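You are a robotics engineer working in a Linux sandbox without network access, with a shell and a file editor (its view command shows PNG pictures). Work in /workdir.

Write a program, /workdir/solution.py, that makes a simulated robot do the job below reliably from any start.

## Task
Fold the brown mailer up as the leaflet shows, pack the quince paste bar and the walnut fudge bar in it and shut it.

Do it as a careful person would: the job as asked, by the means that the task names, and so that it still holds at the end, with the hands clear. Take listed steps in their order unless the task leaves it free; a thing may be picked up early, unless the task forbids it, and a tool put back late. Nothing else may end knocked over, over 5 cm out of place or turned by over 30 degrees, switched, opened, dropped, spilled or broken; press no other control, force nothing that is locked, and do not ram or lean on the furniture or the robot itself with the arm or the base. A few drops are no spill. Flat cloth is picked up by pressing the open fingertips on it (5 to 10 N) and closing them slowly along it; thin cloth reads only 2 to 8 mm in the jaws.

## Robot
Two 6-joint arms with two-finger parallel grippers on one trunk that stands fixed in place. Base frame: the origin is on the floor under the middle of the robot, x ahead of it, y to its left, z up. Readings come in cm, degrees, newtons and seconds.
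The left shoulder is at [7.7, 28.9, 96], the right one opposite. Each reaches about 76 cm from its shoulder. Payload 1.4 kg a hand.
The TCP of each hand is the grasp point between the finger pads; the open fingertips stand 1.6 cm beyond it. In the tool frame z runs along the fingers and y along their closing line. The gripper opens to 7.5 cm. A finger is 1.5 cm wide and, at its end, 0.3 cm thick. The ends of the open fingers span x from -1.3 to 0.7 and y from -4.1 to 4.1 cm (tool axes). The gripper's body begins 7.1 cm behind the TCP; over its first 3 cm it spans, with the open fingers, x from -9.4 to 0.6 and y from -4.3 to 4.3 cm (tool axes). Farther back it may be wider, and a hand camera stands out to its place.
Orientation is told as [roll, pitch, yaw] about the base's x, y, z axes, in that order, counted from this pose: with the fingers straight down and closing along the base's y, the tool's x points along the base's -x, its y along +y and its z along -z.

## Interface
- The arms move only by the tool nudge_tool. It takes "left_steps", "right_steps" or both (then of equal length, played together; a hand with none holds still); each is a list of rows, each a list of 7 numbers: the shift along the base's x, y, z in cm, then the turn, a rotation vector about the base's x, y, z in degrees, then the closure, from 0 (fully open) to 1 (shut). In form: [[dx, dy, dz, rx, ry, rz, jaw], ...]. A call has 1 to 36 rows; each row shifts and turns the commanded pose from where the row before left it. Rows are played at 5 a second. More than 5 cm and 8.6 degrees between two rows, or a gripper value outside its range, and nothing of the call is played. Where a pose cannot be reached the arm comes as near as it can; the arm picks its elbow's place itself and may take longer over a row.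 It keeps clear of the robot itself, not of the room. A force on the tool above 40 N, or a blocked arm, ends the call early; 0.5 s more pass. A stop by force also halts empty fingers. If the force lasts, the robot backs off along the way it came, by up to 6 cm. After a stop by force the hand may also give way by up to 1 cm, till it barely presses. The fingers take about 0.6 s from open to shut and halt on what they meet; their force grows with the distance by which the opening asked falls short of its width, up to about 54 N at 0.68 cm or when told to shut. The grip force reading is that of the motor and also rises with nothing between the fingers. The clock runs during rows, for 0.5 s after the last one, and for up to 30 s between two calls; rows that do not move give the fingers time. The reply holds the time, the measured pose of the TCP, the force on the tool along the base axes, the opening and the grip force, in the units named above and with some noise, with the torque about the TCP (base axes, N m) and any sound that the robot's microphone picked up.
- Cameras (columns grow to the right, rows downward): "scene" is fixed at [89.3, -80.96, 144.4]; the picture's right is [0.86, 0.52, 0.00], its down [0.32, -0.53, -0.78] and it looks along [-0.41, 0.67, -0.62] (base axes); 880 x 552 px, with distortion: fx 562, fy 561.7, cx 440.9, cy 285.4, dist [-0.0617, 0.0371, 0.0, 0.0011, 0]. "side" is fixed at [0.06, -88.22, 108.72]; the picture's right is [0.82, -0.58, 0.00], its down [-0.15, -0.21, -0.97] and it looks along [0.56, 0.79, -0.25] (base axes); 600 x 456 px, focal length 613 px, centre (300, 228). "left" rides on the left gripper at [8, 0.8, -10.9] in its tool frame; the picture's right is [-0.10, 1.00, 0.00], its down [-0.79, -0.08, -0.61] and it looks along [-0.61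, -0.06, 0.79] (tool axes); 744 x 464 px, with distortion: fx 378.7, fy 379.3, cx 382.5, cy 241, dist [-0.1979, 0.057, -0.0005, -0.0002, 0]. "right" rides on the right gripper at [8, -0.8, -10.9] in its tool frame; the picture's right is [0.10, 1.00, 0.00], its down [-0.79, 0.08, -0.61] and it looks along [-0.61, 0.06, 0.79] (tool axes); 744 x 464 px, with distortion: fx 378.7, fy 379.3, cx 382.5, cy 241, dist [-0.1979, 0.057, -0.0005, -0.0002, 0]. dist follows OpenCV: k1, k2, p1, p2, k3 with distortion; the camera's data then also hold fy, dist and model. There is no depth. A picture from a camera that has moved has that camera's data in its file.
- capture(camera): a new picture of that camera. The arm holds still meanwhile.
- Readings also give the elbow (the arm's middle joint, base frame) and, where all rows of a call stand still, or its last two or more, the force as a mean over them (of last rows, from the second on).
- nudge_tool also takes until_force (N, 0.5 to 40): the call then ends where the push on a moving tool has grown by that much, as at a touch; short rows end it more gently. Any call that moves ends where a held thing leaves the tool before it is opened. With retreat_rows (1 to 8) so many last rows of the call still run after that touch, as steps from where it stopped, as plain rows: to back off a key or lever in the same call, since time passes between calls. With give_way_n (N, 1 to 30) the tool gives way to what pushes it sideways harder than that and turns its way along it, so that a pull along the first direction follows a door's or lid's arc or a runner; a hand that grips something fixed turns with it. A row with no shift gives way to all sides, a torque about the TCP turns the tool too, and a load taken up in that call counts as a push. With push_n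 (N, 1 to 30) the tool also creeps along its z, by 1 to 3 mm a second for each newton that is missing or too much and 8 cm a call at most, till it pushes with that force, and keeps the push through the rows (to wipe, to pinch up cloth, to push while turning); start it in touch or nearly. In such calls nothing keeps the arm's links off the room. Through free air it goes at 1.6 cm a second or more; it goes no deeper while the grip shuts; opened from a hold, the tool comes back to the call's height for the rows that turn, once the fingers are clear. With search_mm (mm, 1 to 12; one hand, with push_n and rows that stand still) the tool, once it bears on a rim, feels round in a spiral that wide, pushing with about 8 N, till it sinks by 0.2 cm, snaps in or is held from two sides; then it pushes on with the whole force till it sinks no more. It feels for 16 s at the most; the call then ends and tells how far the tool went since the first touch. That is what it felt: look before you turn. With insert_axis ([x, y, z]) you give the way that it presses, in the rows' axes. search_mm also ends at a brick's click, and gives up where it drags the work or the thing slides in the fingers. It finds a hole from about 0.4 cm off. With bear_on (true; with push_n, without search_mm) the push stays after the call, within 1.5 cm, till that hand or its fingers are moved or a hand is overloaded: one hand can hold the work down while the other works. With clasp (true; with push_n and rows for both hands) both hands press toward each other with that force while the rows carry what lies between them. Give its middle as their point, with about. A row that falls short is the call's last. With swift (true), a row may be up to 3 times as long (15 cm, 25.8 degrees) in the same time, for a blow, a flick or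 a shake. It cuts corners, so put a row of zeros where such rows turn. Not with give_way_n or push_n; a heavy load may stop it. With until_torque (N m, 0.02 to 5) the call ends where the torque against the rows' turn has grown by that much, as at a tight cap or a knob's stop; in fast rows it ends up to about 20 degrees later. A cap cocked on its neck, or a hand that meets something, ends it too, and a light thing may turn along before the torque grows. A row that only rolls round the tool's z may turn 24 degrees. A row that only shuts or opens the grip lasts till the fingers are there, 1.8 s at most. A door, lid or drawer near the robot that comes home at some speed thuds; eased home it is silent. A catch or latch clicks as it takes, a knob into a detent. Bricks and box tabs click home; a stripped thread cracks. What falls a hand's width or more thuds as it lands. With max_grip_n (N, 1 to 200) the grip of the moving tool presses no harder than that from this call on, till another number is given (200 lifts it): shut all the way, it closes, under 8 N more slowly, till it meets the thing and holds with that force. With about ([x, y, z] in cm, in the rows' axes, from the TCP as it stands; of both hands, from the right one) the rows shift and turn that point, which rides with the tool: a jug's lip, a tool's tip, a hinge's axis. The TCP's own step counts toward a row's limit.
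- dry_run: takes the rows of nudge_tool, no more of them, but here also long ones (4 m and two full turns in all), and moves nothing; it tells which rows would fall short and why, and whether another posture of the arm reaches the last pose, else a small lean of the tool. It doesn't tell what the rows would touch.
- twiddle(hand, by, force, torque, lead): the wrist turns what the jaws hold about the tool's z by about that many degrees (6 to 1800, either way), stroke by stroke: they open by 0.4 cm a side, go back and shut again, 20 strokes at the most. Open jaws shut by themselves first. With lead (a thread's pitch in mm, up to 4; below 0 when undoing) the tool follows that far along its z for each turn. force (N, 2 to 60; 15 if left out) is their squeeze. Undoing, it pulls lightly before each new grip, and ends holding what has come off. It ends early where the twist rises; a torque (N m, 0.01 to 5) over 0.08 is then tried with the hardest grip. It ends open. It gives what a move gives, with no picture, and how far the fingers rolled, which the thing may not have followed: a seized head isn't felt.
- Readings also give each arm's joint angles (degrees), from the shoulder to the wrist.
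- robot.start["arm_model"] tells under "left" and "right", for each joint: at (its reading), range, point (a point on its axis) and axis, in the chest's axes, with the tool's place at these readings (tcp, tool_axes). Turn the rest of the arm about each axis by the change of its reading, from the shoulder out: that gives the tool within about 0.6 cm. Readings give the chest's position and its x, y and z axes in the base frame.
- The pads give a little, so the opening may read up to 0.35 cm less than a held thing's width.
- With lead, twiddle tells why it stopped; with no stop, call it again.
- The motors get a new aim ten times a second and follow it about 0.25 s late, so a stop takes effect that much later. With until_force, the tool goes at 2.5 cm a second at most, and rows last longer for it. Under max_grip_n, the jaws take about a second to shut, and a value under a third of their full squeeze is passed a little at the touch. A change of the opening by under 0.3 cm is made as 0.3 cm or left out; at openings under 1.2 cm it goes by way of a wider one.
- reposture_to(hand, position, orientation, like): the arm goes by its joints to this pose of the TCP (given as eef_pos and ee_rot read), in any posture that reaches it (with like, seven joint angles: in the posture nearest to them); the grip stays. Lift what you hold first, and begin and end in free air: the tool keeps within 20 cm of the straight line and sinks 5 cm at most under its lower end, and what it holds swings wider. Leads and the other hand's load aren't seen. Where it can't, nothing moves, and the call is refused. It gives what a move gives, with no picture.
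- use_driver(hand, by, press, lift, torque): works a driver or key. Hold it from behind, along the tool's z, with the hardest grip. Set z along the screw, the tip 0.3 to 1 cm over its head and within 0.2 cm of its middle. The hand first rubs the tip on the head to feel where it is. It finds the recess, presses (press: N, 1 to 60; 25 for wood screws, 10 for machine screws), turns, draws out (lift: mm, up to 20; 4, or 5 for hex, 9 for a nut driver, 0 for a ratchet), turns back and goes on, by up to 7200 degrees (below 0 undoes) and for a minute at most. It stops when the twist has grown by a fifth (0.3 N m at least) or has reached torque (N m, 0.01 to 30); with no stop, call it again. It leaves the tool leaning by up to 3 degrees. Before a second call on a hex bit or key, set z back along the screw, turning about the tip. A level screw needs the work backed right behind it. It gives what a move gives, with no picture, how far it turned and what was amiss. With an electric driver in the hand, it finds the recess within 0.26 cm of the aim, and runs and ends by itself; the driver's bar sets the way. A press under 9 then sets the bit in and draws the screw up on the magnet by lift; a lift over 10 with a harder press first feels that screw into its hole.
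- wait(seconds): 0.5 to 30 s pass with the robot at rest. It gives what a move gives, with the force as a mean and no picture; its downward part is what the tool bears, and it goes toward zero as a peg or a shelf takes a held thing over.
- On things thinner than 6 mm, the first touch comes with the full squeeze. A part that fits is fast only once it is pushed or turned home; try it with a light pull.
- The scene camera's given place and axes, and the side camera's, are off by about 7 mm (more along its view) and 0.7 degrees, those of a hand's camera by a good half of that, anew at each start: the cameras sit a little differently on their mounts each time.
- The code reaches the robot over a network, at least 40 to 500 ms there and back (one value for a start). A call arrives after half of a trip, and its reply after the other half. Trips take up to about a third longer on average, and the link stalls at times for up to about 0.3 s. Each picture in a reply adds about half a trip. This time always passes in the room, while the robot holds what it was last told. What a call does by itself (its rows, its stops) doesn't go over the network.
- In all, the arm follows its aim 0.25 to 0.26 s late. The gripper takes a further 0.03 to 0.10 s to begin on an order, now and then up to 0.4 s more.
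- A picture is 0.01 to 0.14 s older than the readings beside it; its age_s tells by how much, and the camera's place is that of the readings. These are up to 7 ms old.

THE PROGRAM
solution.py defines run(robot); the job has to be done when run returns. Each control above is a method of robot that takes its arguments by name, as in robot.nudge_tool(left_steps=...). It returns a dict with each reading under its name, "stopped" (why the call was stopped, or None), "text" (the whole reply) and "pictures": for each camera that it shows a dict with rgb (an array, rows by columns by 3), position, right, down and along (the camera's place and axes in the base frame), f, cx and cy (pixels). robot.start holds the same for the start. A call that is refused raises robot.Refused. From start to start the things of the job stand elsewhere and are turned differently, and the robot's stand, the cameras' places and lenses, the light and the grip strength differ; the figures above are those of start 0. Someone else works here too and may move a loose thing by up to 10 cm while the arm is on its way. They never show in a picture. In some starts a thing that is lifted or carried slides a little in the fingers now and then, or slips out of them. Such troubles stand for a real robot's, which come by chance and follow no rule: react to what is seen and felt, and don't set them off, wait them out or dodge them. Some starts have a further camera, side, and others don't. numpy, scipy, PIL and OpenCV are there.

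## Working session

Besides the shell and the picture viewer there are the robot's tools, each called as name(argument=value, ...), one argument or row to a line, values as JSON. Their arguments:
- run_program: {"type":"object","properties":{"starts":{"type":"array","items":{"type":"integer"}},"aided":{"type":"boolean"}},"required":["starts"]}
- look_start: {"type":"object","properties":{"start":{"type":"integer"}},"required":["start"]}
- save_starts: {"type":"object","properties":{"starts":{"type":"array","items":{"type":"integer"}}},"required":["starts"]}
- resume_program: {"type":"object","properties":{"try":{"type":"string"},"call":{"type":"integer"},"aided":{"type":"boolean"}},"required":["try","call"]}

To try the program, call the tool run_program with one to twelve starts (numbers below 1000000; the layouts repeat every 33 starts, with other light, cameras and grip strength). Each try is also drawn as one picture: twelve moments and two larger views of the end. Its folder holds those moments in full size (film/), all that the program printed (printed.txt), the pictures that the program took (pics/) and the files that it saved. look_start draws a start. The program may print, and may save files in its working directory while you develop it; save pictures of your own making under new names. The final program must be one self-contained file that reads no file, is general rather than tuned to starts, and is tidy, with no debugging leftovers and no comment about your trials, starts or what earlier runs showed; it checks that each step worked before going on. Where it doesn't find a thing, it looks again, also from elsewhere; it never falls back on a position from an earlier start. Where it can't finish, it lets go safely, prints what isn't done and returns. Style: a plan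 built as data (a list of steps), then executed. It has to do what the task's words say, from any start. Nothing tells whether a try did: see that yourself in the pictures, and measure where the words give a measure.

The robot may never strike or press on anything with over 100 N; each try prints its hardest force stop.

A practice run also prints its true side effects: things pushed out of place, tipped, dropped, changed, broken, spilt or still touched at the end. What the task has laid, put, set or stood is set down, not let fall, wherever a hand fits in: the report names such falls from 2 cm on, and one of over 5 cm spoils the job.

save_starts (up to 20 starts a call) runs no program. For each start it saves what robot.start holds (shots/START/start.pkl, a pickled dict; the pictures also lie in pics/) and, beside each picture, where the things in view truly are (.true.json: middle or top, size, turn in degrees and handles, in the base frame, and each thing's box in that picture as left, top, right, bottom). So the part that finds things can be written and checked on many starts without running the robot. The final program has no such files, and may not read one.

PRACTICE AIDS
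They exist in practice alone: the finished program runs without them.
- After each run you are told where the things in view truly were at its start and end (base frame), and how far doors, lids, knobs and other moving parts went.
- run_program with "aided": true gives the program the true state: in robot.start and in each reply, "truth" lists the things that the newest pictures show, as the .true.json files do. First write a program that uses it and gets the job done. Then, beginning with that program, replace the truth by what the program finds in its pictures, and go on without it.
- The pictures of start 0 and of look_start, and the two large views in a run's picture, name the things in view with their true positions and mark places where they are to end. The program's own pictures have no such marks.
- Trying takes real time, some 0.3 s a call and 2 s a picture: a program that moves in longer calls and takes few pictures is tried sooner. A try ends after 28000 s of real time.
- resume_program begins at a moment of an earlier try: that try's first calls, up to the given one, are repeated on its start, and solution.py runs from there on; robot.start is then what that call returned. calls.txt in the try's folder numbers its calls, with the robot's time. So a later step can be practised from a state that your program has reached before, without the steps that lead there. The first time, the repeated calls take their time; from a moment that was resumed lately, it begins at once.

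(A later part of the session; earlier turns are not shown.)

```bash
cd /workdir; wc -l src/*.py; ls dev; cat src/10_base.py src/20_mailer.py src/30_arm.py
```

```text
   84 src/10_base.py
   85 src/20_mailer.py
  149 src/30_arm.py
  305 src/40_sight.py
  185 src/50_body.py
   43 src/55_looking.py
  426 src/60_skills.py
  170 src/65_bars.py
  112 src/70_lid.py
   79 src/80_plan.py
 1638 total
avg.npy
bars0.py
clr.py
cmd.py
dry.py
e1.py
e10.py
e11.py
e12.py
e2.py
e3.py
e4.py
e5.py
e6.py
e7.py
e8.py
e9.py
fit0.py
fit1.py
fit2.py
fitk.py
fr.py
geo.py
go.sh
h.py
lib0.py
lid_v3.txt
lid_v4.txt
mk.sh
mont.py
off.py
poses.pkl
pre.py
rect.py
rect2.py
res.py
show.py
sight_v1.txt
snap.py
summ.py
t1.py
t2.py
templ.py
tops.py
two.py
v0.py
"""Fold the brown mailer, pack the two bars in it and shut it.

Lengths are in cm, angles in degrees, forces in N. The mailer's own axes are u (to its right), v (toward its lid)
and z (up from the table). A filter fits a hinged model of the mailer to its outline in the pictures and learns
the errors of the arms and cameras along with it. PLAN, at the end, lists the steps and the check on each.
"""
from contextlib import suppress
from copy import copy
from dataclasses import dataclass, field, replace
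from functools import partial
from itertools import product
from typing import Callable

import cv2
import numpy as np
from scipy.ndimage import map_coordinates
from scipy.spatial.transform import Rotation

TABLE = 74.0
HANDS = ("left", "right")
SIDE = {"left": -1, "right": 1}
OTHER = {"left": "right", "right": "left"}
UP = np.array([0.0, 0.0, 1.0])


class Trouble(Exception):
    """A step did not go as it should."""


# ---------------------------------------------------------------- geometry

def vec(*values):
    return np.array(values, float)


def unit(vector):
    return vector / (np.linalg.norm(vector, axis=-1, keepdims=True) + 1e-12)


def sin(degrees):
    return np.sin(np.radians(degrees))


def cos(degrees):
    return np.cos(np.radians(degrees))


def turn(vector):
    return cv2.Rodrigues(np.radians(np.asarray(vector, float)))[0]


def turn_between(first, second):
    return Rotation.from_matrix(second @ first.T).as_rotvec(degrees=True)


def pose(position, axes):
    matrix = np.eye(4)
    matrix[:3, :3], matrix[:3, 3] = axes, position
    return matrix


def swing(pivot, vector):
    """The motion that turns about a point."""
    axes = turn(vector)
    return pose(pivot - axes @ pivot, axes)


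def shifted(error):
    """The motion by a shift and a turn, given as six numbers."""
    return pose(error[:3], turn(error[3:6]))


def carry(matrix, points):
    return np.asarray(points, float) @ matrix[:3, :3].T + matrix[:3, 3]


def squared(axes):
    left, _, right = np.linalg.svd(np.asarray(axes, float))
    return left @ right


def wrap(degrees):
    return (degrees + 180) % 360 - 180


# ---------------------------------------------------------------- the mailer

BOARD = 0.3
CREASE_STIFFNESS = 0.028        # N cm per degree, for each cm of crease


def both_halves(half):
    return half + [(-u, v) for u, v in reversed(half)]


@dataclass
class Panel:
    """A piece of the flat blank, hinged to its parent along u or v; `out` points away from the hinge."""
    parent: str
    hinge: float
    out: tuple
    corners: list

    def __post_init__(self):
        self.out = vec(*self.out, 0)
        self.axis = np.cross(self.out, UP)
        self.pivot = self.out * self.hinge + UP * BOARD / 2
        corners = np.array([(u, v, BOARD / 2) for u, v in self.corners])
        if np.cross(corners, np.roll(corners, -1, 0))[:, 2].sum() < 0:
            corners = corners[::-1]
        outward = corners @ self.out
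        self.reach = outward.max() - self.hinge
        self.stiffness = CREASE_STIFFNESS * np.ptp(corners[outward < outward.min() + 0.01] @ self.axis)
        rim, along = [], []
        for a, b in zip(corners, np.roll(corners, -1, 0)):
            count = max(1, round(np.linalg.norm(b - a) / 0.45))
            rim += [a + (b - a) * (i + 0.5) / count for i in range(count)]
            along += [unit(b - a)] * count
        self.rim, self.along = np.array(rim), np.array(along)


def blank():
    panels = {
        "floor": Panel(None, 0, (0, 1), both_halves([(9.32, -5.65), (9.32, 5.65)])),
        "front wall": Panel("floor", 5.65, (0, -1), both_halves(
            [(0.3, -10.75), (0.85, -11.15), (1.07, -11.78), (9, -11.78), (9, -5.65)])),
        "back wall": Panel("floor", 5.65, (0, 1), both_halves([(9, 5.65), (9, 11.76)])),
        "lid": Panel("back wall", 11.76, (0, 1), both_halves([(8.22, 11.76), (8.22, 22.7)])),
        "tuck flap": Panel("lid", 22.7, (0, 1), both_halves(
            [(7.72, 22.7), (7.72, 26.2), (7.44, 27.2), (6.7, 27.93), (5.72, 28.22)])),
    }
    ear = [(9, 5.97), (13.9, 5.97), (14.2, 6.25), (14.2, 10.03), (11.75, 11.39), (9, 11.59)]
    inner = [(16.1, 5.39), (22, 5.1), (22, 4.05), (22.27, 3.85), (22.27, 2.1), (22, 1.9)]
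    wing = [(8.22, 12), (9.4, 12.36), (10.6, 13.1), (12.05, 14.72), (13.38, 16.75), (13.38, 20.3), (8.22, 22.1)]
    for side, s in SIDE.items():
        for name, parent, hinge, corners in (
                ("front ear", "front wall", 9, [(u, -v) for u, v in ear]),
                ("back ear", "back wall", 9, ear),
                ("outer wall", "floor", 9.32, [(9.32, -5.8), (15.42, -5.8), (15.42, 5.8), (9.32, 5.8)]),
                ("wall top", f"{side} outer wall", 15.42, [(15.42, -5.42), (16.1, -5.4), (16.1, 5.4), (15.42, 5.42)]),
                ("inner wall", f"{side} wall top", 16.1, inner + [(u, -v) for u, v in reversed(inner)]),
                ("wing", "lid", 8.22, wing)):
            panels[f"{side} {name}"] = Panel(parent, hinge, (s, 0), [(s * u, v) for u, v in corners])
    return panels


PANELS = blank()
CREASES = list(PANELS)[1:]


def panel_poses(place, angles):
    """Where each panel is carried to, for the mailer at (x, y, yaw) with these crease angles."""
    poses = {"floor": pose((place[0], place[1], TABLE), turn(UP * place[2]))}
    for name, angle in zip(CREASES, angles):
        panel = PANELS[name]
        poses[name] = poses[panel.parent] @ swing(panel.pivot, panel.axis * angle)
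    return poses


def hangs_on(name):
    """The creases between the floor and this panel."""
    return [] if name == "floor" else [name] + hangs_on(PANELS[name].parent)



def is_card(point):
    """Whether a point of the flat blank's plane lies on the blank or close by it."""
    return any(cv2.pointPolygonTest(panel.rim[:, :2].astype(np.float32), tuple(point[:2]), True) > -0.8
               for panel in PANELS.values())

# ---------------------------------------------------------------- the arms

TIP = vec(0, 0, 1.6)
CAMERA = vec(8, 0, -10.9)
FULL_OPENING = 7.5
FINGERS_DOWN = np.diag([-1.0, 1.0, -1.0])
JOINTS = [0, 1, 3, 4, 5, 6]
STIFFNESS = vec(80, 80, 80, 10, 10, 10)             # N m per radian
STRENGTH = vec(11.5, 11.5, 11.5, 2.8, 2.8, 2.8)     # N m
FLEX = 0.07                                         # the links' share in a joint's give, which its reading misses
FRICTION = vec(0.25, 0.6, 0.55, 0.5, 0.35, 0.3)     # degrees by which a joint trails its command
BALL = unit(np.array(list(product((-1, 0, 1), repeat=3)), float))
# An arm's flaws: joint offsets, its foot's shift and turn, its camera's shift and turn.
FLAW_SPREAD = vec(1.5, 1.5, 1.5, 3, 3, 3, 1, 0.7, 0.5, 0.4, 0.4, 0.4, 0.3, 0.3, 0.3, 0.4, 0.4, 0.4)


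def block(xs, ys, zs):
    return np.array(list(product(xs, ys, zs)), float)


def hand_parts(opening):
    """The fingers, the gripper's body, the wrist and the camera, each given by its corners in the tool's axes."""
    blade = [(0.7, 0, 1.6), (0.7, 0.3, 1.6), (-0.7, 0, 1.6), (-0.7, 0.3, 1.6), (-4.5, 0, -2), (-4.5, 1.2, -2)]
    finger = np.vstack([blade, block((0.9, -9), (0, 2.5), (-4.7, -6.5))]) + (0, opening / 2, 0)
    return [finger, finger * (1, -1, 1), block((0.9, -9.4), (-4.5, 4.5), (-6, -9)),
            block((-1.3, -7.3), (-3, 3), (-9, -24)), block((-1, 10), (-1.8, 1.8), (-9.5, -13.5))]


class Arm:
    """One arm: its kinematics, its last readings and its last command."""

    def __init__(self, name, start):
        model, chest = start["arm_model"][name], np.array(start["chest position"])
        self.name = name
        self.zero = np.array(model["at"])[JOINTS]
        self.limits = np.array(model["range"])[JOINTS].T
        self.points = np.array(model["point"])[JOINTS] + chest
        self.axes = unit(np.array(model["axis"])[JOINTS])
        self.tool = pose(np.array(model["tcp"]) + chest, squared(np.array(model["tool_axes"]).T))
        self.flaws, self.asked = np.zeros(len(FLAW_SPREAD)), np.array(start[f"{name}_joint angles"])[JOINTS]
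        self.read(start)
        self.jaw = round(1 - self.opening / FULL_OPENING, 2)
        self.take_as_commanded()
        self.adrift = False

    def read(self, reply):
        tilt = Rotation.from_euler("xyz", reply[f"{self.name}_ee_rot"], degrees=True).as_matrix()
        joints = np.array(reply[f"{self.name}_joint angles"])[JOINTS]
        self.joints = joints - FLEX * (self.asked - joints)
        self.flex = self.chain(self.joints)[0] @ np.linalg.inv(self.chain(joints)[0])
        self.reading = self.flex @ pose(reply[f"{self.name}_eef_pos"], tilt @ FINGERS_DOWN)
        self.opening = reply[f"{self.name}_width"]
        self.force = np.array(reply[f"{self.name}_ft_force"])

    def take_as_commanded(self):
        self.command, self.goal, self.asked, self.lead = self.reading, self.joints, self.joints, np.zeros(6)
        self.aim = Aim(self.tip(), self.true_pose()[:3, :3], self.jaw)

    def chain(self, joints):
        """The tool's pose, and a point on each joint's axis with that axis."""
        motion, points, axes = np.eye(4), [], []
        for point, axis, angle in zip(self.points, self.axes, joints - self.zero):
            points.append(motion[:3, :3] @ point + motion[:3, 3])
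            axes.append(motion[:3, :3] @ axis)
            motion = motion @ swing(point, axis * angle)
        return motion @ self.tool, np.array(points), np.array(axes)

    def foot(self, flaws):
        return pose(flaws[6:9], np.eye(3)) @ swing(self.points[0], flaws[9:12])

    def correction(self, joints, flaws):
        """The motion from where the tool is read to where it is."""
        return self.foot(flaws) @ self.chain(joints + flaws[:6])[0] @ np.linalg.inv(self.chain(joints)[0])

    def true_pose(self):
        return self.correction(self.joints, self.flaws) @ self.reading

    def tip(self, at=TIP):
        return carry(self.true_pose(), at)

    def parts(self, whole):
        """Points on the hand's convex parts and, for the whole arm, on its links."""
        shares, tool = np.linspace(0, 1, 6)[:, None, None, None], self.true_pose()
        parts = [carry(tool, (part[:, None] * shares + part * (1 - shares)).reshape(-1, 3))
                 for part in hand_parts(self.opening)]
        points = self.chain(self.joints + self.flaws[:6])[1]
        links = [(np.linspace(a, b, 4)[:, None] + 4.8 * BALL).reshape(-1, 3) for a, b in zip(points[:4], points[1:])]
        return parts + links if whole else parts[:3]

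    def solve(self, target, joints):
        """The joint readings that bring the tool truly to a pose, and by how far they miss it."""
        target = np.linalg.inv(self.foot(self.flaws)) @ target
        for _ in range(40):
            tool, points, axes = self.chain(joints + self.flaws[:6])
            gap = np.r_[target[:3, 3] - tool[:3, 3], 20 * np.radians(turn_between(tool[:3, :3], target[:3, :3]))]
            if np.linalg.norm(gap) < 0.005:
                break
            slope = np.vstack([np.cross(axes, tool[:3, 3] - points).T, 20 * axes.T])
            step = np.degrees(np.linalg.solve(slope.T @ slope + 0.5 * np.eye(6), slope.T @ gap))
            joints = np.clip(joints + step * min(1, 20 / abs(step).max()), self.limits[0] + 1, self.limits[1] - 1)
        return joints, np.linalg.norm(gap)

    def posture(self, aim):
        """Like solve, but from an easy posture that faces the aim."""
        x, y, _ = carry(aim.pose(), (0, 0, -18)) - self.points[0]
        easy = vec(self.zero[0], 15, 85, 50, 90, 0)
        now = self.chain(easy)[0][:3, 3] - self.points[0]
        easy[0] += self.axes[0, 2] * np.degrees(np.arctan2(y, x) - np.arctan2(now[1], now[0]))
        for share in (1 / 3, 2 / 3, 1):
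            tool = self.chain(easy + self.flaws[:6])[0]
            easy, miss = self.solve(Aim(carry(tool, TIP), tool[:3, :3], 0).toward(aim, share).pose(), easy)
        return easy, miss

    def command_for(self, aim):
        """The joint angles to ask for, to take the arm on to an aim: they lead it by its friction and give."""
        goal, miss = self.solve(aim.pose(), self.goal)
        if miss > 0.5:
            raise Trouble(f"the {self.name} hand cannot reach {np.round(aim.point, 1)}")
        self.lead = np.clip(self.lead + 2 * (goal - self.goal), -FRICTION, FRICTION)
        self.goal = goal
        tool, points, axes = self.chain(goal)
        torque = np.cross(axes, carry(tool, aim.at) - points) @ aim.force / 100
        torque /= max(1, abs(torque / STRENGTH).max())
        return goal + self.lead + (1 + FLEX) * np.degrees(torque / STIFFNESS)


@dataclass
class Aim:
    """Where a point of the tool is to be, how the tool stands, the jaws' closure and the push at that point."""
    point: np.ndarray
    axes: np.ndarray
    jaw: float
    force: np.ndarray = field(default_factory=lambda: np.zeros(3))
    at: np.ndarray = field(default_factory=TIP.copy)

    def pose(self):
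        return pose(self.point - self.axes @ self.at, self.axes)

    def toward(self, other, share):
        def mix(a, b):
            return a + (b - a) * share
        return Aim(mix(carry(self.pose(), other.at), other.point),
                   turn(turn_between(self.axes, other.axes) * share) @ self.axes,
                   mix(self.jaw, other.jaw), mix(self.force, other.force), other.at)

    def moved(self, shift, force=(0, 0, 0)):
        return replace(self, point=self.point + shift, force=vec(*force))
```

```bash
cd /workdir; cat src/40_sight.py
```

```text
# ---------------------------------------------------------------- seeing

# How a colour differs from the table's: the rise of its warmth, and the rise and fall of its greenness.
COLOURS = {"brown": ((0, 0.4), (-0.15, -0.09, 0.09, 0.15)),
           "red": ((0.3, 0.6), (-3, -2, -0.3, -0.2)),
           "yellow": ((0.3, 0.55), (0.07, 0.12, 2, 3))}


class Picture:
    """A picture with its camera's lens and place, what the arms hide in it, and its colours."""

    def __init__(self, camera, shot, belief):
        self.camera = camera
        self.reading = pose(shot["position"], squared(np.stack([shot["right"], shot["down"], shot["along"]], 1)))
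        if camera in HANDS:
            self.arm = copy(belief.arms[camera])
            self.reading = self.arm.flex @ self.reading
        self.focal = vec(shot["f"], shot.get("fy", shot["f"]))
        self.centre = vec(shot["cx"], shot["cy"])
        self.dist = np.asarray(shot.get("dist", np.zeros(5)), float)
        self.smooth = cv2.GaussianBlur(shot["rgb"].astype(np.float32), (0, 0), 0.8)
        self.place = belief.camera_place(self, belief.state)
        self.hidden = self.covered([part for arm in belief.arms.values() for part in arm.parts(arm.name != camera)], 13)
        red, green, blue = np.moveaxis(np.log(self.smooth / self.table_colour() + 0.02), -1, 0)
        self.warmth, self.greenness = red - blue, green - (red + blue) / 2

    def project(self, points, place=None):
        place = self.place if place is None else place
        seen = (points - place[:3, 3]) @ place[:3, :3]
        flat = np.clip(seen[..., :2] / np.maximum(seen[..., 2:], 0.5), -3, 3)
        x, y = flat[..., 0], flat[..., 1]
        k1, k2, p1, p2 = self.dist[:4]
        r2 = np.minimum(x * x + y * y, 3)
        radial = 1 + k1 * r2 + k2 * r2 * r2
        return np.stack([x * radial + 2 * p1 * x * y + p2 * (r2 + 2 * x * x),
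                         y * radial + p1 * (r2 + 2 * y * y) + 2 * p2 * x * y], -1) * self.focal + self.centre

    def covered(self, solids, margin=1):
        """The pixels behind convex solids, each given by points on it."""
        mask = np.zeros(self.smooth.shape[:2], np.uint8)
        for points in solids:
            points = points[(points - self.place[:3, 3]) @ self.place[:3, 2] > 2]
            if len(points) > 2:
                fill(mask, cv2.convexHull(self.project(points).astype(np.float32)))
        return cv2.dilate(mask, np.ones((margin, margin), np.uint8))

    def outline(self, poses):
        """The pixels behind the mailer."""
        mask = np.zeros(self.smooth.shape[:2], np.uint8)
        for name, face in product(PANELS, (-1, 1)):
            fill(mask, self.project(carry(poses[name], PANELS[name].rim + UP * face * BOARD / 2)))
        return mask

    def table_colour(self):
        pixels = self.project(np.mgrid[22:66:1.5, -55:55:1.5, TABLE:TABLE + 1].reshape(3, -1).T)
        pixels = pixels[sample(self.hidden, pixels, 1) == 0].astype(int)
        colours = self.smooth[pixels[:, 1], pixels[:, 0]] + 1
        warmth = np.log(colours[:, 0] / colours[:, 2])
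        plain = (abs(warmth) < 0.33) & (colours.mean(1) > 50) & (colours.max(1) < 250)
        if plain.sum() < 10:
            return vec(150, 150, 150)
        grey = colours[plain & (warmth < np.percentile(warmth[plain], 20) + 0.1)]
        return np.median(grey / grey.mean(1, keepdims=True), 0) * 150

    def likeness(self, colour):
        """How much each pixel has this colour, from 0 to 1; not a number where the arms hide it."""
        warm, green = COLOURS[colour]
        like = np.interp(self.warmth, warm, (0, 1)) * np.interp(self.greenness, green, (0, 1, 1, 0))
        return np.where(self.hidden, np.nan, like).astype(np.float32)


def sample(image, pixels, outside=0.0, order=1):
    return map_coordinates(image, [pixels[..., 1], pixels[..., 0]], order=order, cval=outside, output=np.float32)


def fill(mask, pixels):
    cv2.fillPoly(mask, [np.round(pixels * 4).astype(np.int32)], 1, shift=2)


def search(views, middle, span, steps, rounds):
    """The place (x, y, yaw) at which a thing best matches its colour, and how well, from 0 to 1.

    Each view is a picture, its likeness to the colour, points that should have the colour and points that should not.
    """
    def match(places):
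        total, seen = np.zeros((2, len(places))), np.zeros((2, len(places)))
        spin, shift = np.exp(1j * np.radians(places[:, 2:])), places[:, :1] + 1j * places[:, 1:2]
        for picture, like, *groups in views:
            for i, points in enumerate(groups):
                flat = (points[:, 0] + 1j * points[:, 1]) * spin + shift
                world = np.stack([flat.real, flat.imag, np.broadcast_to(TABLE + points[:, 2], flat.shape)], -1)
                values = sample(like, picture.project(world), np.nan, 0)
                total[i] += np.nansum(values - 0.5, 1) / len(points)
                seen[i] += np.isfinite(values).mean(1)
        return total[0] / (seen[0] + 0.15) - total[1] / (seen[1] + 0.15)

    def grid(span, steps):
        return np.array(list(product(*[step * np.arange(-(half // step), half // step + 1)
                                       for half, step in zip(span, steps)])))

    places, steps = middle + grid(span, steps), vec(*steps)
    for _ in range(rounds):
        scores = np.concatenate([match(part) for part in np.array_split(places, 1 + len(places) // 2000)])
        order, steps = np.argsort(-scores), steps / 2
        best = places[order[0]], scores[order[0]]
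        places = np.unique((places[order[:12], None] + grid(steps * 1.01, steps)).reshape(-1, 3), axis=0)
    return best


class Belief:
    """What is known, and how well, of the arms' flaws, the scene camera, the mailer's place and its creases."""
    FLAWS = {"left": slice(0, 18), "right": slice(18, 36)}
    SCENE, PLACE, ANGLES = slice(36, 42), slice(42, 45), slice(45, 61)
    JITTER = {"left": slice(61, 67), "right": slice(67, 73), "scene": slice(73, 79)}

    def __init__(self, arms):
        self.arms = arms
        spread = np.r_[FLAW_SPREAD, FLAW_SPREAD, [0.8] * 6, [2, 2, 3], [0.2] * len(CREASES), [0.1] * 18]
        self.state, self.doubt = np.zeros(len(spread)), np.diag(spread ** 2)
        self.jitter, self.tally = 1.0, {}

    @property
    def place(self):
        return self.state[self.PLACE]

    def index(self, crease):
        return self.ANGLES.start + CREASES.index(crease)

    def angle(self, crease):
        return self.state[self.index(crease)]

    def spread(self, crease):
        return self.doubt[self.index(crease), self.index(crease)] ** 0.5

    def poses(self, state=None):
        state = self.state if state is None else state
        return panel_poses(state[self.PLACE], state[self.ANGLES])

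    def reset(self, where, values, spread):
        """Forget some of the state and put a guess in its stead."""
        self.state[where] = values
        self.doubt[where, :] = self.doubt[:, where] = 0
        index = np.arange(len(self.state))[where]
        self.doubt[index, index] = np.square(spread)

    def guess(self, crease, angle, spread):
        self.reset(self.index(crease), angle, spread)

    def loosen(self, shift, yaw):
        self.doubt[self.PLACE, self.PLACE] += np.diag(vec(shift, shift, yaw) ** 2)

    def settle(self):
        """Stop learning the errors of the arms and cameras, which the flat blank shows best."""
        self.reset(slice(0, 42), self.state[:42].copy(), 0.001)
        self.jitter = 2.0

    def camera_place(self, picture, state):
        jitter = shifted(state[self.JITTER[picture.camera]])
        if picture.camera not in HANDS:
            return picture.reading @ shifted(state[self.SCENE]) @ jitter
        flaws = state[self.FLAWS[picture.camera]]
        return picture.arm.correction(picture.arm.joints, flaws) @ picture.reading @ shifted(flaws[12:]) @ jitter

    def camera_slope(self, picture, state):
        """How the camera shifts and turns with each number of the state."""
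        slope, numbers = np.zeros((6, len(state))), np.arange(len(state))
        here = self.camera_place(picture, state)
        for i in np.r_[numbers[self.FLAWS.get(picture.camera, self.SCENE)], numbers[self.JITTER[picture.camera]]]:
            there = self.camera_place(picture, state + 0.1 * (numbers == i))
            slope[:, i] = 10 * np.r_[there[:3, 3] - here[:3, 3], np.radians(turn_between(here[:3, :3], there[:3, :3]))]
        return slope

    def find(self, pictures, span, steps):
        """Search around the believed place for the mailer as it is now folded."""
        poses, views = self.poses(), []
        to_floor = np.linalg.inv(poses["floor"])
        inner, outer = (np.vstack([carry(poses[name], (panel.rim + np.cross(panel.along, UP) * gap)[1::4])
                                   for name, panel in PANELS.items() if panel.reach > 2]) for gap in (-1.3, 1.6))
        flat = abs(self.state[self.ANGLES]).max() < 10
        for picture in pictures:
            free = np.array([not is_card(point) for point in carry(to_floor, outer)]) if flat \
                else sample(picture.outline(poses), picture.project(outer)) == 0
            views.append((picture, picture.likeness("brown"), carry(to_floor, inner[::2]), carry(to_floor, outer[free])))
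        self.reset(self.PLACE, search(views, self.place, span, steps, 4)[0], (1, 1, 3))

    def edge_slopes(self, picture, camera_slope, poses, points, owners, normals):
        """By how many pixels each edge point moves outward with each number of the state."""
        pixels = picture.project(points)
        pull = np.stack([((picture.project(points + 0.01 * axis) - pixels) * normals).sum(1) * 100
                         for axis in np.eye(3)], 1)
        slopes = -np.c_[pull, np.cross(points - picture.place[:3, 3], pull)] @ camera_slope
        slopes[:, self.PLACE] = np.c_[pull[:, :2], np.radians(np.cross(points - poses["floor"][:3, 3], pull)[:, 2])]
        for name in set(owners):
            own = owners == name
            for crease in hangs_on(name):
                pivot, axis = carry(poses[crease], PANELS[crease].pivot), poses[crease][:3, :3] @ PANELS[crease].axis
                slopes[own, self.index(crease)] = np.radians(np.cross(points[own] - pivot, pull[own]) @ axis)
        return slopes

    def fit(self, pictures):
        """Fit the state to the mailer's outline. Gives it with its doubt, and per panel the edge points seen and met."""
        for camera, where in self.JITTER.items():
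            self.reset(where, 0, self.jitter * (0.2 if camera == "scene" else 1) * np.repeat((0.07, 0.12), 3))
        state, sure = self.state.copy(), np.linalg.inv(self.doubt)
        views = [(picture, picture.likeness("brown"), self.camera_slope(picture, state)) for picture in pictures]
        for reach in (48, 32, 20, 12, 8, 5, 4, 3):
            poses, edges = self.poses(state), []
            for picture, card, camera_slope in views:
                picture.place = self.camera_place(picture, state)
                points, owners, pixels, normals = silhouette(picture, poses)
                slopes = self.edge_slopes(picture, camera_slope, poses, points, owners, normals)
                leeway = np.minimum(reach, 3 + 3 * np.sqrt(((slopes @ self.doubt) * slopes).sum(1)))
                edges.append((owners, slopes, *find_edges(card, pixels, normals, leeway)))
            owners, slopes, offsets, clear, found = map(np.concatenate, zip(*edges))
            start = state.copy()
            for softness in np.geomspace(max(1, reach / 2), max(0.8, reach / 10), 6):
                misses = offsets - slopes @ (state - start)
                weights = found / (1 + (misses / softness) ** 2) / max(2, reach / 4) ** 2
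                evidence = (slopes.T * weights) @ slopes
                state = start + np.linalg.solve(sure + evidence,
                                                slopes.T @ (weights * offsets) + sure @ (self.state - start))
        met = found & (abs(misses) < 2)
        tally = {name: vec(clear[owners == name].sum(), met[owners == name].sum()) for name in PANELS}
        return state, np.linalg.inv(sure + evidence), tally

    def learn(self, pictures):
        """Take up what the pictures show, if the mailer's outline is met in them."""
        state, doubt, self.tally = self.fit(pictures)
        seen, met = sum(self.tally.values())
        if met < max(50, 0.6 * seen):
            return False
        self.accept(state, doubt)
        return True

    def accept(self, state, doubt):
        self.state, self.doubt = state, (doubt + doubt.T) / 2
        for name, arm in self.arms.items():
            arm.flaws = state[self.FLAWS[name]].copy()

    def see_fingertips(self, picture):
        """Learn how a hand's camera sits on its mount from where it shows the two fingertips."""
        mount = np.arange(len(self.state))[self.FLAWS[picture.camera]][12:]
        for side in (-1, 1):
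            corner = carry(picture.arm.reading, (0.62, side * (picture.arm.opening / 2 + 0.1), 1.58))
            expected = picture.project(corner, picture.reading @ shifted(self.state[mount]))
            seen = find_fingertip(picture, expected)
            if seen is None:
                continue
            slopes = np.zeros((2, len(self.state)))
            for i, change in zip(mount, 0.1 * np.eye(6)):
                moved = picture.project(corner, picture.reading @ shifted(self.state[mount] + change))
                slopes[:, i] = 10 * (moved - expected)
            doubt = slopes @ self.doubt @ slopes.T + 2.5 ** 2 * np.eye(2)
            if (seen - expected) @ np.linalg.solve(doubt, seen - expected) < 12:
                gain = self.doubt @ slopes.T @ np.linalg.inv(doubt)
                self.accept(self.state + gain @ (seen - expected), self.doubt - gain @ slopes @ self.doubt)


def silhouette(picture, poses):
    """The mailer's edges that stand against the background: points, panels, pixels and outward normals."""
    points, owners, alongs, outs = [], [], [], []
    for (name, panel), face in product(PANELS.items(), (-1, 1)):
        axes, rim = poses[name][:3, :3], carry(poses[name], panel.rim + UP * face * BOARD / 2)
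        out, sight = np.cross(panel.along, UP) @ axes.T, rim - picture.place[:3, 3]
        keep = ((sight * out).sum(1) * (sight @ axes[:, 2] * face) < 0) & (sight @ picture.place[:3, 2] > 3)
        points.append(rim[keep])
        owners += [name] * keep.sum()
        alongs.append(panel.along[keep] @ axes.T)
        outs.append(out[keep] + axes[:, 2] * face)
    points, alongs, outs = np.vstack(points), np.vstack(alongs), np.vstack(outs)
    pixels = picture.project(points)
    normals = unit(picture.project(points + 0.05 * alongs) - pixels) @ [[0, 1], [-1, 0]]
    normals *= np.sign(((picture.project(points + 0.05 * outs) - pixels) * normals).sum(1, keepdims=True))
    free = sample(picture.outline(poses), pixels[:, None] + normals[:, None] * [[2.5], [4.5]], 1).max(1) < 0.5
    return points[free], np.array(owners)[free], pixels[free], normals[free]


def find_edges(card, pixels, normals, leeway):
    """Along each normal, the offset of the likeliest step from card to background; whether in view; whether found."""
    reach = int(leeway.max(initial=1)) + 5
    steps = np.arange(-reach, reach + 1)
    line = sample(card, pixels[:, None] + steps[:, None] * normals[:, None], np.nan)
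    drop = (line[:, :-6] + line[:, 1:-5] + line[:, 2:-4] - line[:, 4:-2] - line[:, 5:-1] - line[:, 6:]) / 3
    steps, rows = steps[3:-3], np.arange(len(pixels))
    clear = np.isfinite(drop[:, reach - 3])
    drop = np.nan_to_num(drop)
    best = np.argmax(drop * np.clip(1 - 0.4 * (steps / leeway[:, None]) ** 2, 0, 1), 1).clip(1, len(steps) - 2)
    before, peak, after = drop[rows, best - 1], drop[rows, best], drop[rows, best + 1]
    offsets = steps[best] + np.clip(0.5 * (before - after) / np.minimum(before - 2 * peak + after, -1e-3), -1, 1)
    return offsets, clear, (peak > 0.35) & (abs(offsets) <= leeway)


def find_fingertip(picture, expected):
    """The top of the dark finger near a pixel, or None."""
    x, y = (expected - 25).astype(int)
    patch = picture.smooth[y:y + 60, x:x + 51].max(2)
    dark, behind = np.percentile(patch[50:], 15), np.percentile(patch[:8], 20)
    _, labels = cv2.connectedComponents((patch < (dark + behind) / 2).astype(np.uint8))
    rows, columns = np.nonzero(labels == np.bincount(labels[-1][labels[-1] > 0], minlength=2).argmax())
    if behind < dark + 35 or not len(rows) or rows.min() == 0 or np.ptp(columns[rows <= rows.min() + 3]) > 12:
        return None
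    return vec(x + columns[rows <= rows.min() + 2].mean(), y + rows.min() - 0.5)
```

```bash
cd /workdir; cat src/50_body.py src/55_looking.py
```

```text
# ---------------------------------------------------------------- moving

LONGEST_LEAD = vec(4, 4, 2.5)


class Body:
    """The robot with what it believes: moves the hands to true poses and takes pictures."""

    def __init__(self, robot):
        self.robot = robot
        self.arms = {name: Arm(name, robot.start) for name in HANDS}
        self.belief = Belief(self.arms)
        self.sounds, self.pictures = [], []
        self.depth = None               # how far from the robot the blank is to be folded
        self.bars = {}                  # each bar's place as last seen
        self.done = set()               # what was heard or felt to be done

    def read(self, reply):
        for arm in self.arms.values():
            arm.read(reply)
        self.sounds.append(reply.get("heard", ""))

    def wait(self, seconds):
        self.read(self.robot.wait(seconds=seconds))

    def picture(self, camera):
        return Picture(camera, self.robot.capture(camera=camera)["pictures"][camera], self.belief)

    def look(self, *cameras, shift=0.6, yaw=2.0):
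        """Fit the belief to new pictures, searching around if the mailer is not where it was. Gives how far it moved."""
        belief, before = self.belief, self.belief.place.copy()
        self.pictures = [self.picture(camera) for camera in ("scene",) + (cameras or HANDS)]
        belief.loosen(shift, yaw)
        if not belief.learn(self.pictures):
            belief.find(self.pictures, (14, 14, 45), (2, 2, 9))
            if not belief.learn(self.pictures):
                belief.reset(Belief.PLACE, before, (2, 2, 5))
                raise Trouble("the mailer is not to be seen")
        return np.linalg.norm((belief.place - before) * (1, 1, 0.2))

    def regain(self):
        """After a stop, the robot's command is not known exactly: set it anew. The hands have to be in free air."""
        for arm in self.arms.values():
            if arm.adrift:
                tilt = Rotation.from_matrix(arm.command[:3, :3] @ FINGERS_DOWN).as_euler("xyz", degrees=True)
                self.read(self.robot.reposture_to(hand=arm.name, position=arm.command[:3, 3].tolist(),
                                                  orientation=tilt.tolist(), like=np.insert(arm.asked, 2, 0).tolist()))
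                arm.adrift = False

    def reaches(self, routes, margin=2):
        for hand, route in routes.items():
            arm = self.arms[hand]
            joints = arm.posture(route[0])[0]
            for aim in route:
                joints, miss = arm.solve(aim.pose(), joints)
                if miss > 0.1 or abs(joints - arm.limits).min() < margin:
                    return False
        return True

    def travel(self, aims, pace=3.5, rest=0):
        """Go through free air, turning the tools the way round that their wrists allow; straight, where that can be."""
        routes = {}
        for hand, aim in aims.items():
            arm = self.arms[hand]
            last, routes[hand] = arm.posture(aim)[0], []
            for share in (0.25, 0.5, 0.75):
                joints = arm.goal + (last - arm.goal) * share
                tool = arm.foot(arm.flaws) @ arm.chain(joints + arm.flaws[:6])[0]
                via = replace(arm.aim.toward(aim, share), axes=tool[:3, :3])
                joints, miss = arm.solve(via.pose(), joints)
                if miss > 0.1 or abs(joints - arm.limits).min() < 6:
                    via = replace(via, point=carry(tool, via.at))
                routes[hand].append(via)
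            routes[hand].append(aim)
        self.move(routes, pace, rest)

    def move(self, routes, pace=2.0, rest=0, **options):
        """Take hands through their aims in step with each other, by `pace` cm a row, and slow down at the end."""
        routes = {hand: [route] if isinstance(route, Aim) else route for hand, route in routes.items()}
        arms = [self.arms[hand] for hand in routes]
        saved = [(arm.aim, arm.goal, arm.lead) for arm in arms]
        commands, legs = [], list(zip(*routes.values()))
        try:
            for number, leg in enumerate(legs, 1):
                count = max(rows_between(arm.aim, aim, pace) for arm, aim in zip(arms, leg))
                shares = np.arange(1, count + 1) / count
                for share in np.r_[shares[:-1], 1 - 0.25 / count, 1] if number == len(legs) else shares:
                    aims = [arm.aim.toward(aim, share) for arm, aim in zip(arms, leg)]
                    commands.append([(arm.command_for(aim), aim.jaw) for arm, aim in zip(arms, aims)])
                for arm, aim in zip(arms, leg):
                    arm.aim = aim
        except Trouble:
            for arm, state in zip(arms, saved):
                arm.aim, arm.goal, arm.lead = state
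            raise
        self.play(arms, commands + commands[-1:] * rest, **options)

    def play(self, arms, commands, **options):
        """Send the hands' commands as rows, in as few calls as they fit in."""
        rows = {arm.name: [] for arm in arms}
        for command in commands:
            goals = [arm.chain(joints)[0] for arm, (joints, _) in zip(arms, command)]
            steps = [np.r_[goal[:3, 3] - arm.command[:3, 3], turn_between(arm.command[:3, :3], goal[:3, :3])]
                     for arm, goal in zip(arms, goals)]
            parts = 1 + int(max(max(np.linalg.norm(step[:3]) / 4.9, np.linalg.norm(step[3:]) / 8.4) for step in steps))
            for arm, step, goal, (joints, jaw) in zip(arms, steps, goals, command):
                arm.command, arm.asked, arm.jaw = goal, joints, float(np.clip(jaw, 0, 1))
                rows[arm.name] += [[*(step / parts).tolist(), arm.jaw]] * parts
        for first in range(0, len(rows[arms[0].name]), 36):
            reply = self.robot.nudge_tool(**{f"{hand}_steps": own[first:first + 36] for hand, own in rows.items()},
                                          **options)
            fault = reply["stopped"] or next((f"{key}: {reply[key]}" for key in reply if "out of reach" in key), None)
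            if fault:
                for arm in arms:
                    arm.asked = np.array(reply[f"{arm.name}_joint angles"])[JOINTS]
            self.read(reply)
            if fault:
                for arm in arms:
                    arm.take_as_commanded()
                    arm.adrift = True
                if "held thing left" in fault:
                    return
                raise Trouble(f"the move was cut short ({fault})")

    def trace(self, routes, pace=0.5, rest=0):
        """Push hands from aim to aim, and after each aim make up for what they fell short of it."""
        leads = {hand: np.zeros(3) for hand in routes}
        for aims in zip(*routes.values()):
            self.move({hand: aim.moved(leads[hand], aim.force) for hand, aim in zip(routes, aims)}, pace, rest)
            for hand, aim in zip(routes, aims):
                miss = aim.point - self.arms[hand].tip(aim.at)
                leads[hand] = np.clip(leads[hand] + 0.8 * miss, -LONGEST_LEAD, LONGEST_LEAD)

    def at(self, u, v, z):
        """A point given in the mailer's axes."""
        return carry(self.belief.poses()["floor"], (u, v, z))

    def way(self, u, v, z):
        """A direction given in the mailer's axes."""
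        return turn(UP * self.belief.place[2]) @ vec(u, v, z)

    def panel(self, name, angles=()):
        """A panel's pose, with some creases at other angles than they are believed to be."""
        return panel_poses(self.belief.place, [dict(angles).get(c, self.belief.angle(c)) for c in CREASES])[name]

    def local(self, point):
        return carry(np.linalg.inv(self.belief.poses()["floor"]), point)


def rows_between(first, second, pace):
    distance = np.linalg.norm(carry(first.pose(), second.at) - second.point)
    twist = np.linalg.norm(turn_between(first.axes, second.axes))
    return int(np.ceil(max(distance / pace, twist / 7, np.linalg.norm(second.force - first.force) / 4,
                           abs(second.jaw - first.jaw) * 3, 0.1)))


def leaning(lean, toward, camera):
    """A tool that leans from upright toward one level direction, with its camera toward another."""
    upright = np.stack([unit(camera), np.cross(-UP, unit(camera)), -UP], 1)
    return turn(np.cross(UP, unit(toward)) * lean) @ upright


def bearing(degrees):
    return vec(cos(degrees), sin(degrees), 0)


def pad(axes, toward, opening=FULL_OPENING):
    """The inner corner of the fingertip that lies toward a direction, in the tool's axes."""
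    return TIP + (0, np.sign(axes[:, 1] @ toward) * opening / 2, 0)



def level(vector):
    return vector * (1, 1, 0)


def withdrawn(aim, distance):
    return aim.moved(-distance * aim.axes[:, 2])


def viewpoint(target, direction, distance, rise):
    """The aim at which a hand's camera sees a target, clear of the open fingers, from this direction and rise."""
    tool = leaning(70 - rise, direction, direction)
    return Aim(target + distance * (cos(rise) * direction + sin(rise) * UP) + tool @ (TIP - CAMERA), tool, 0)


# ---------------------------------------------------------------- looking round

VIEWS = ((115, 48, 42), (150, 44, 55), (85, 40, 50))        # bearing, distance and rise of the hands' cameras


def stand_back(body):
    """Take both hands clear of the mailer and look at it, from one side after another till it is seen."""
    middle = np.clip(body.at(0, 0, 4), (40, -10, 0), (47, 10, 100))
    for side, distance, rise in VIEWS:
        body.travel({hand: viewpoint(middle, bearing(-SIDE[hand] * side), distance, rise) for hand in HANDS}, rest=1)
        body.regain()
        with suppress(Trouble):
            return body.look()
    raise Trouble("the mailer is not to be seen")


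def survey(body):
    """Find the flat blank on the table, and from close views of it learn the errors of the arms and cameras."""
    belief = body.belief
    for side, distance, rise in VIEWS:
        body.travel({hand: viewpoint(vec(44, 0, TABLE), bearing(-SIDE[hand] * side), distance + 4, rise)
                     for hand in HANDS}, rest=1)
        pictures = [body.picture(camera) for camera in ("scene",) + HANDS]
        belief.reset(Belief.PLACE, (43, 0, 0), 1)
        belief.find(pictures, (21, 30, 180), (3, 3, 10))
        if belief.learn(pictures):
            break
    else:
        raise Trouble("the mailer is not to be seen")
    body.depth = np.clip(belief.place[0] - 3, 38, 43)
    middle = np.clip(body.at(0, 6, 0), (38, -4, 0), (46, 4, 100))
    for x, y, z, lean, toward, camera in ((-4, 15, 14, 5, 0, 180), (-2, 12, 10, 40, 90, 180), (2, 14, 9, 30, 160, 200),
                                          (0, 16, 15, 15, 90, 100), (-3, 13, 9, 35, 100, 110)):
        body.travel({hand: Aim(middle + (x, -s * y, z), leaning(lean, bearing(-s * toward), bearing(-s * camera)), 0)
                     for hand, s in SIDE.items()}, rest=2)
        pictures = [body.picture(hand) for hand in HANDS]
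        for picture in pictures:
            belief.see_fingertips(picture)
        if not belief.learn(pictures):
            body.look()
    body.done.add("survey")
```

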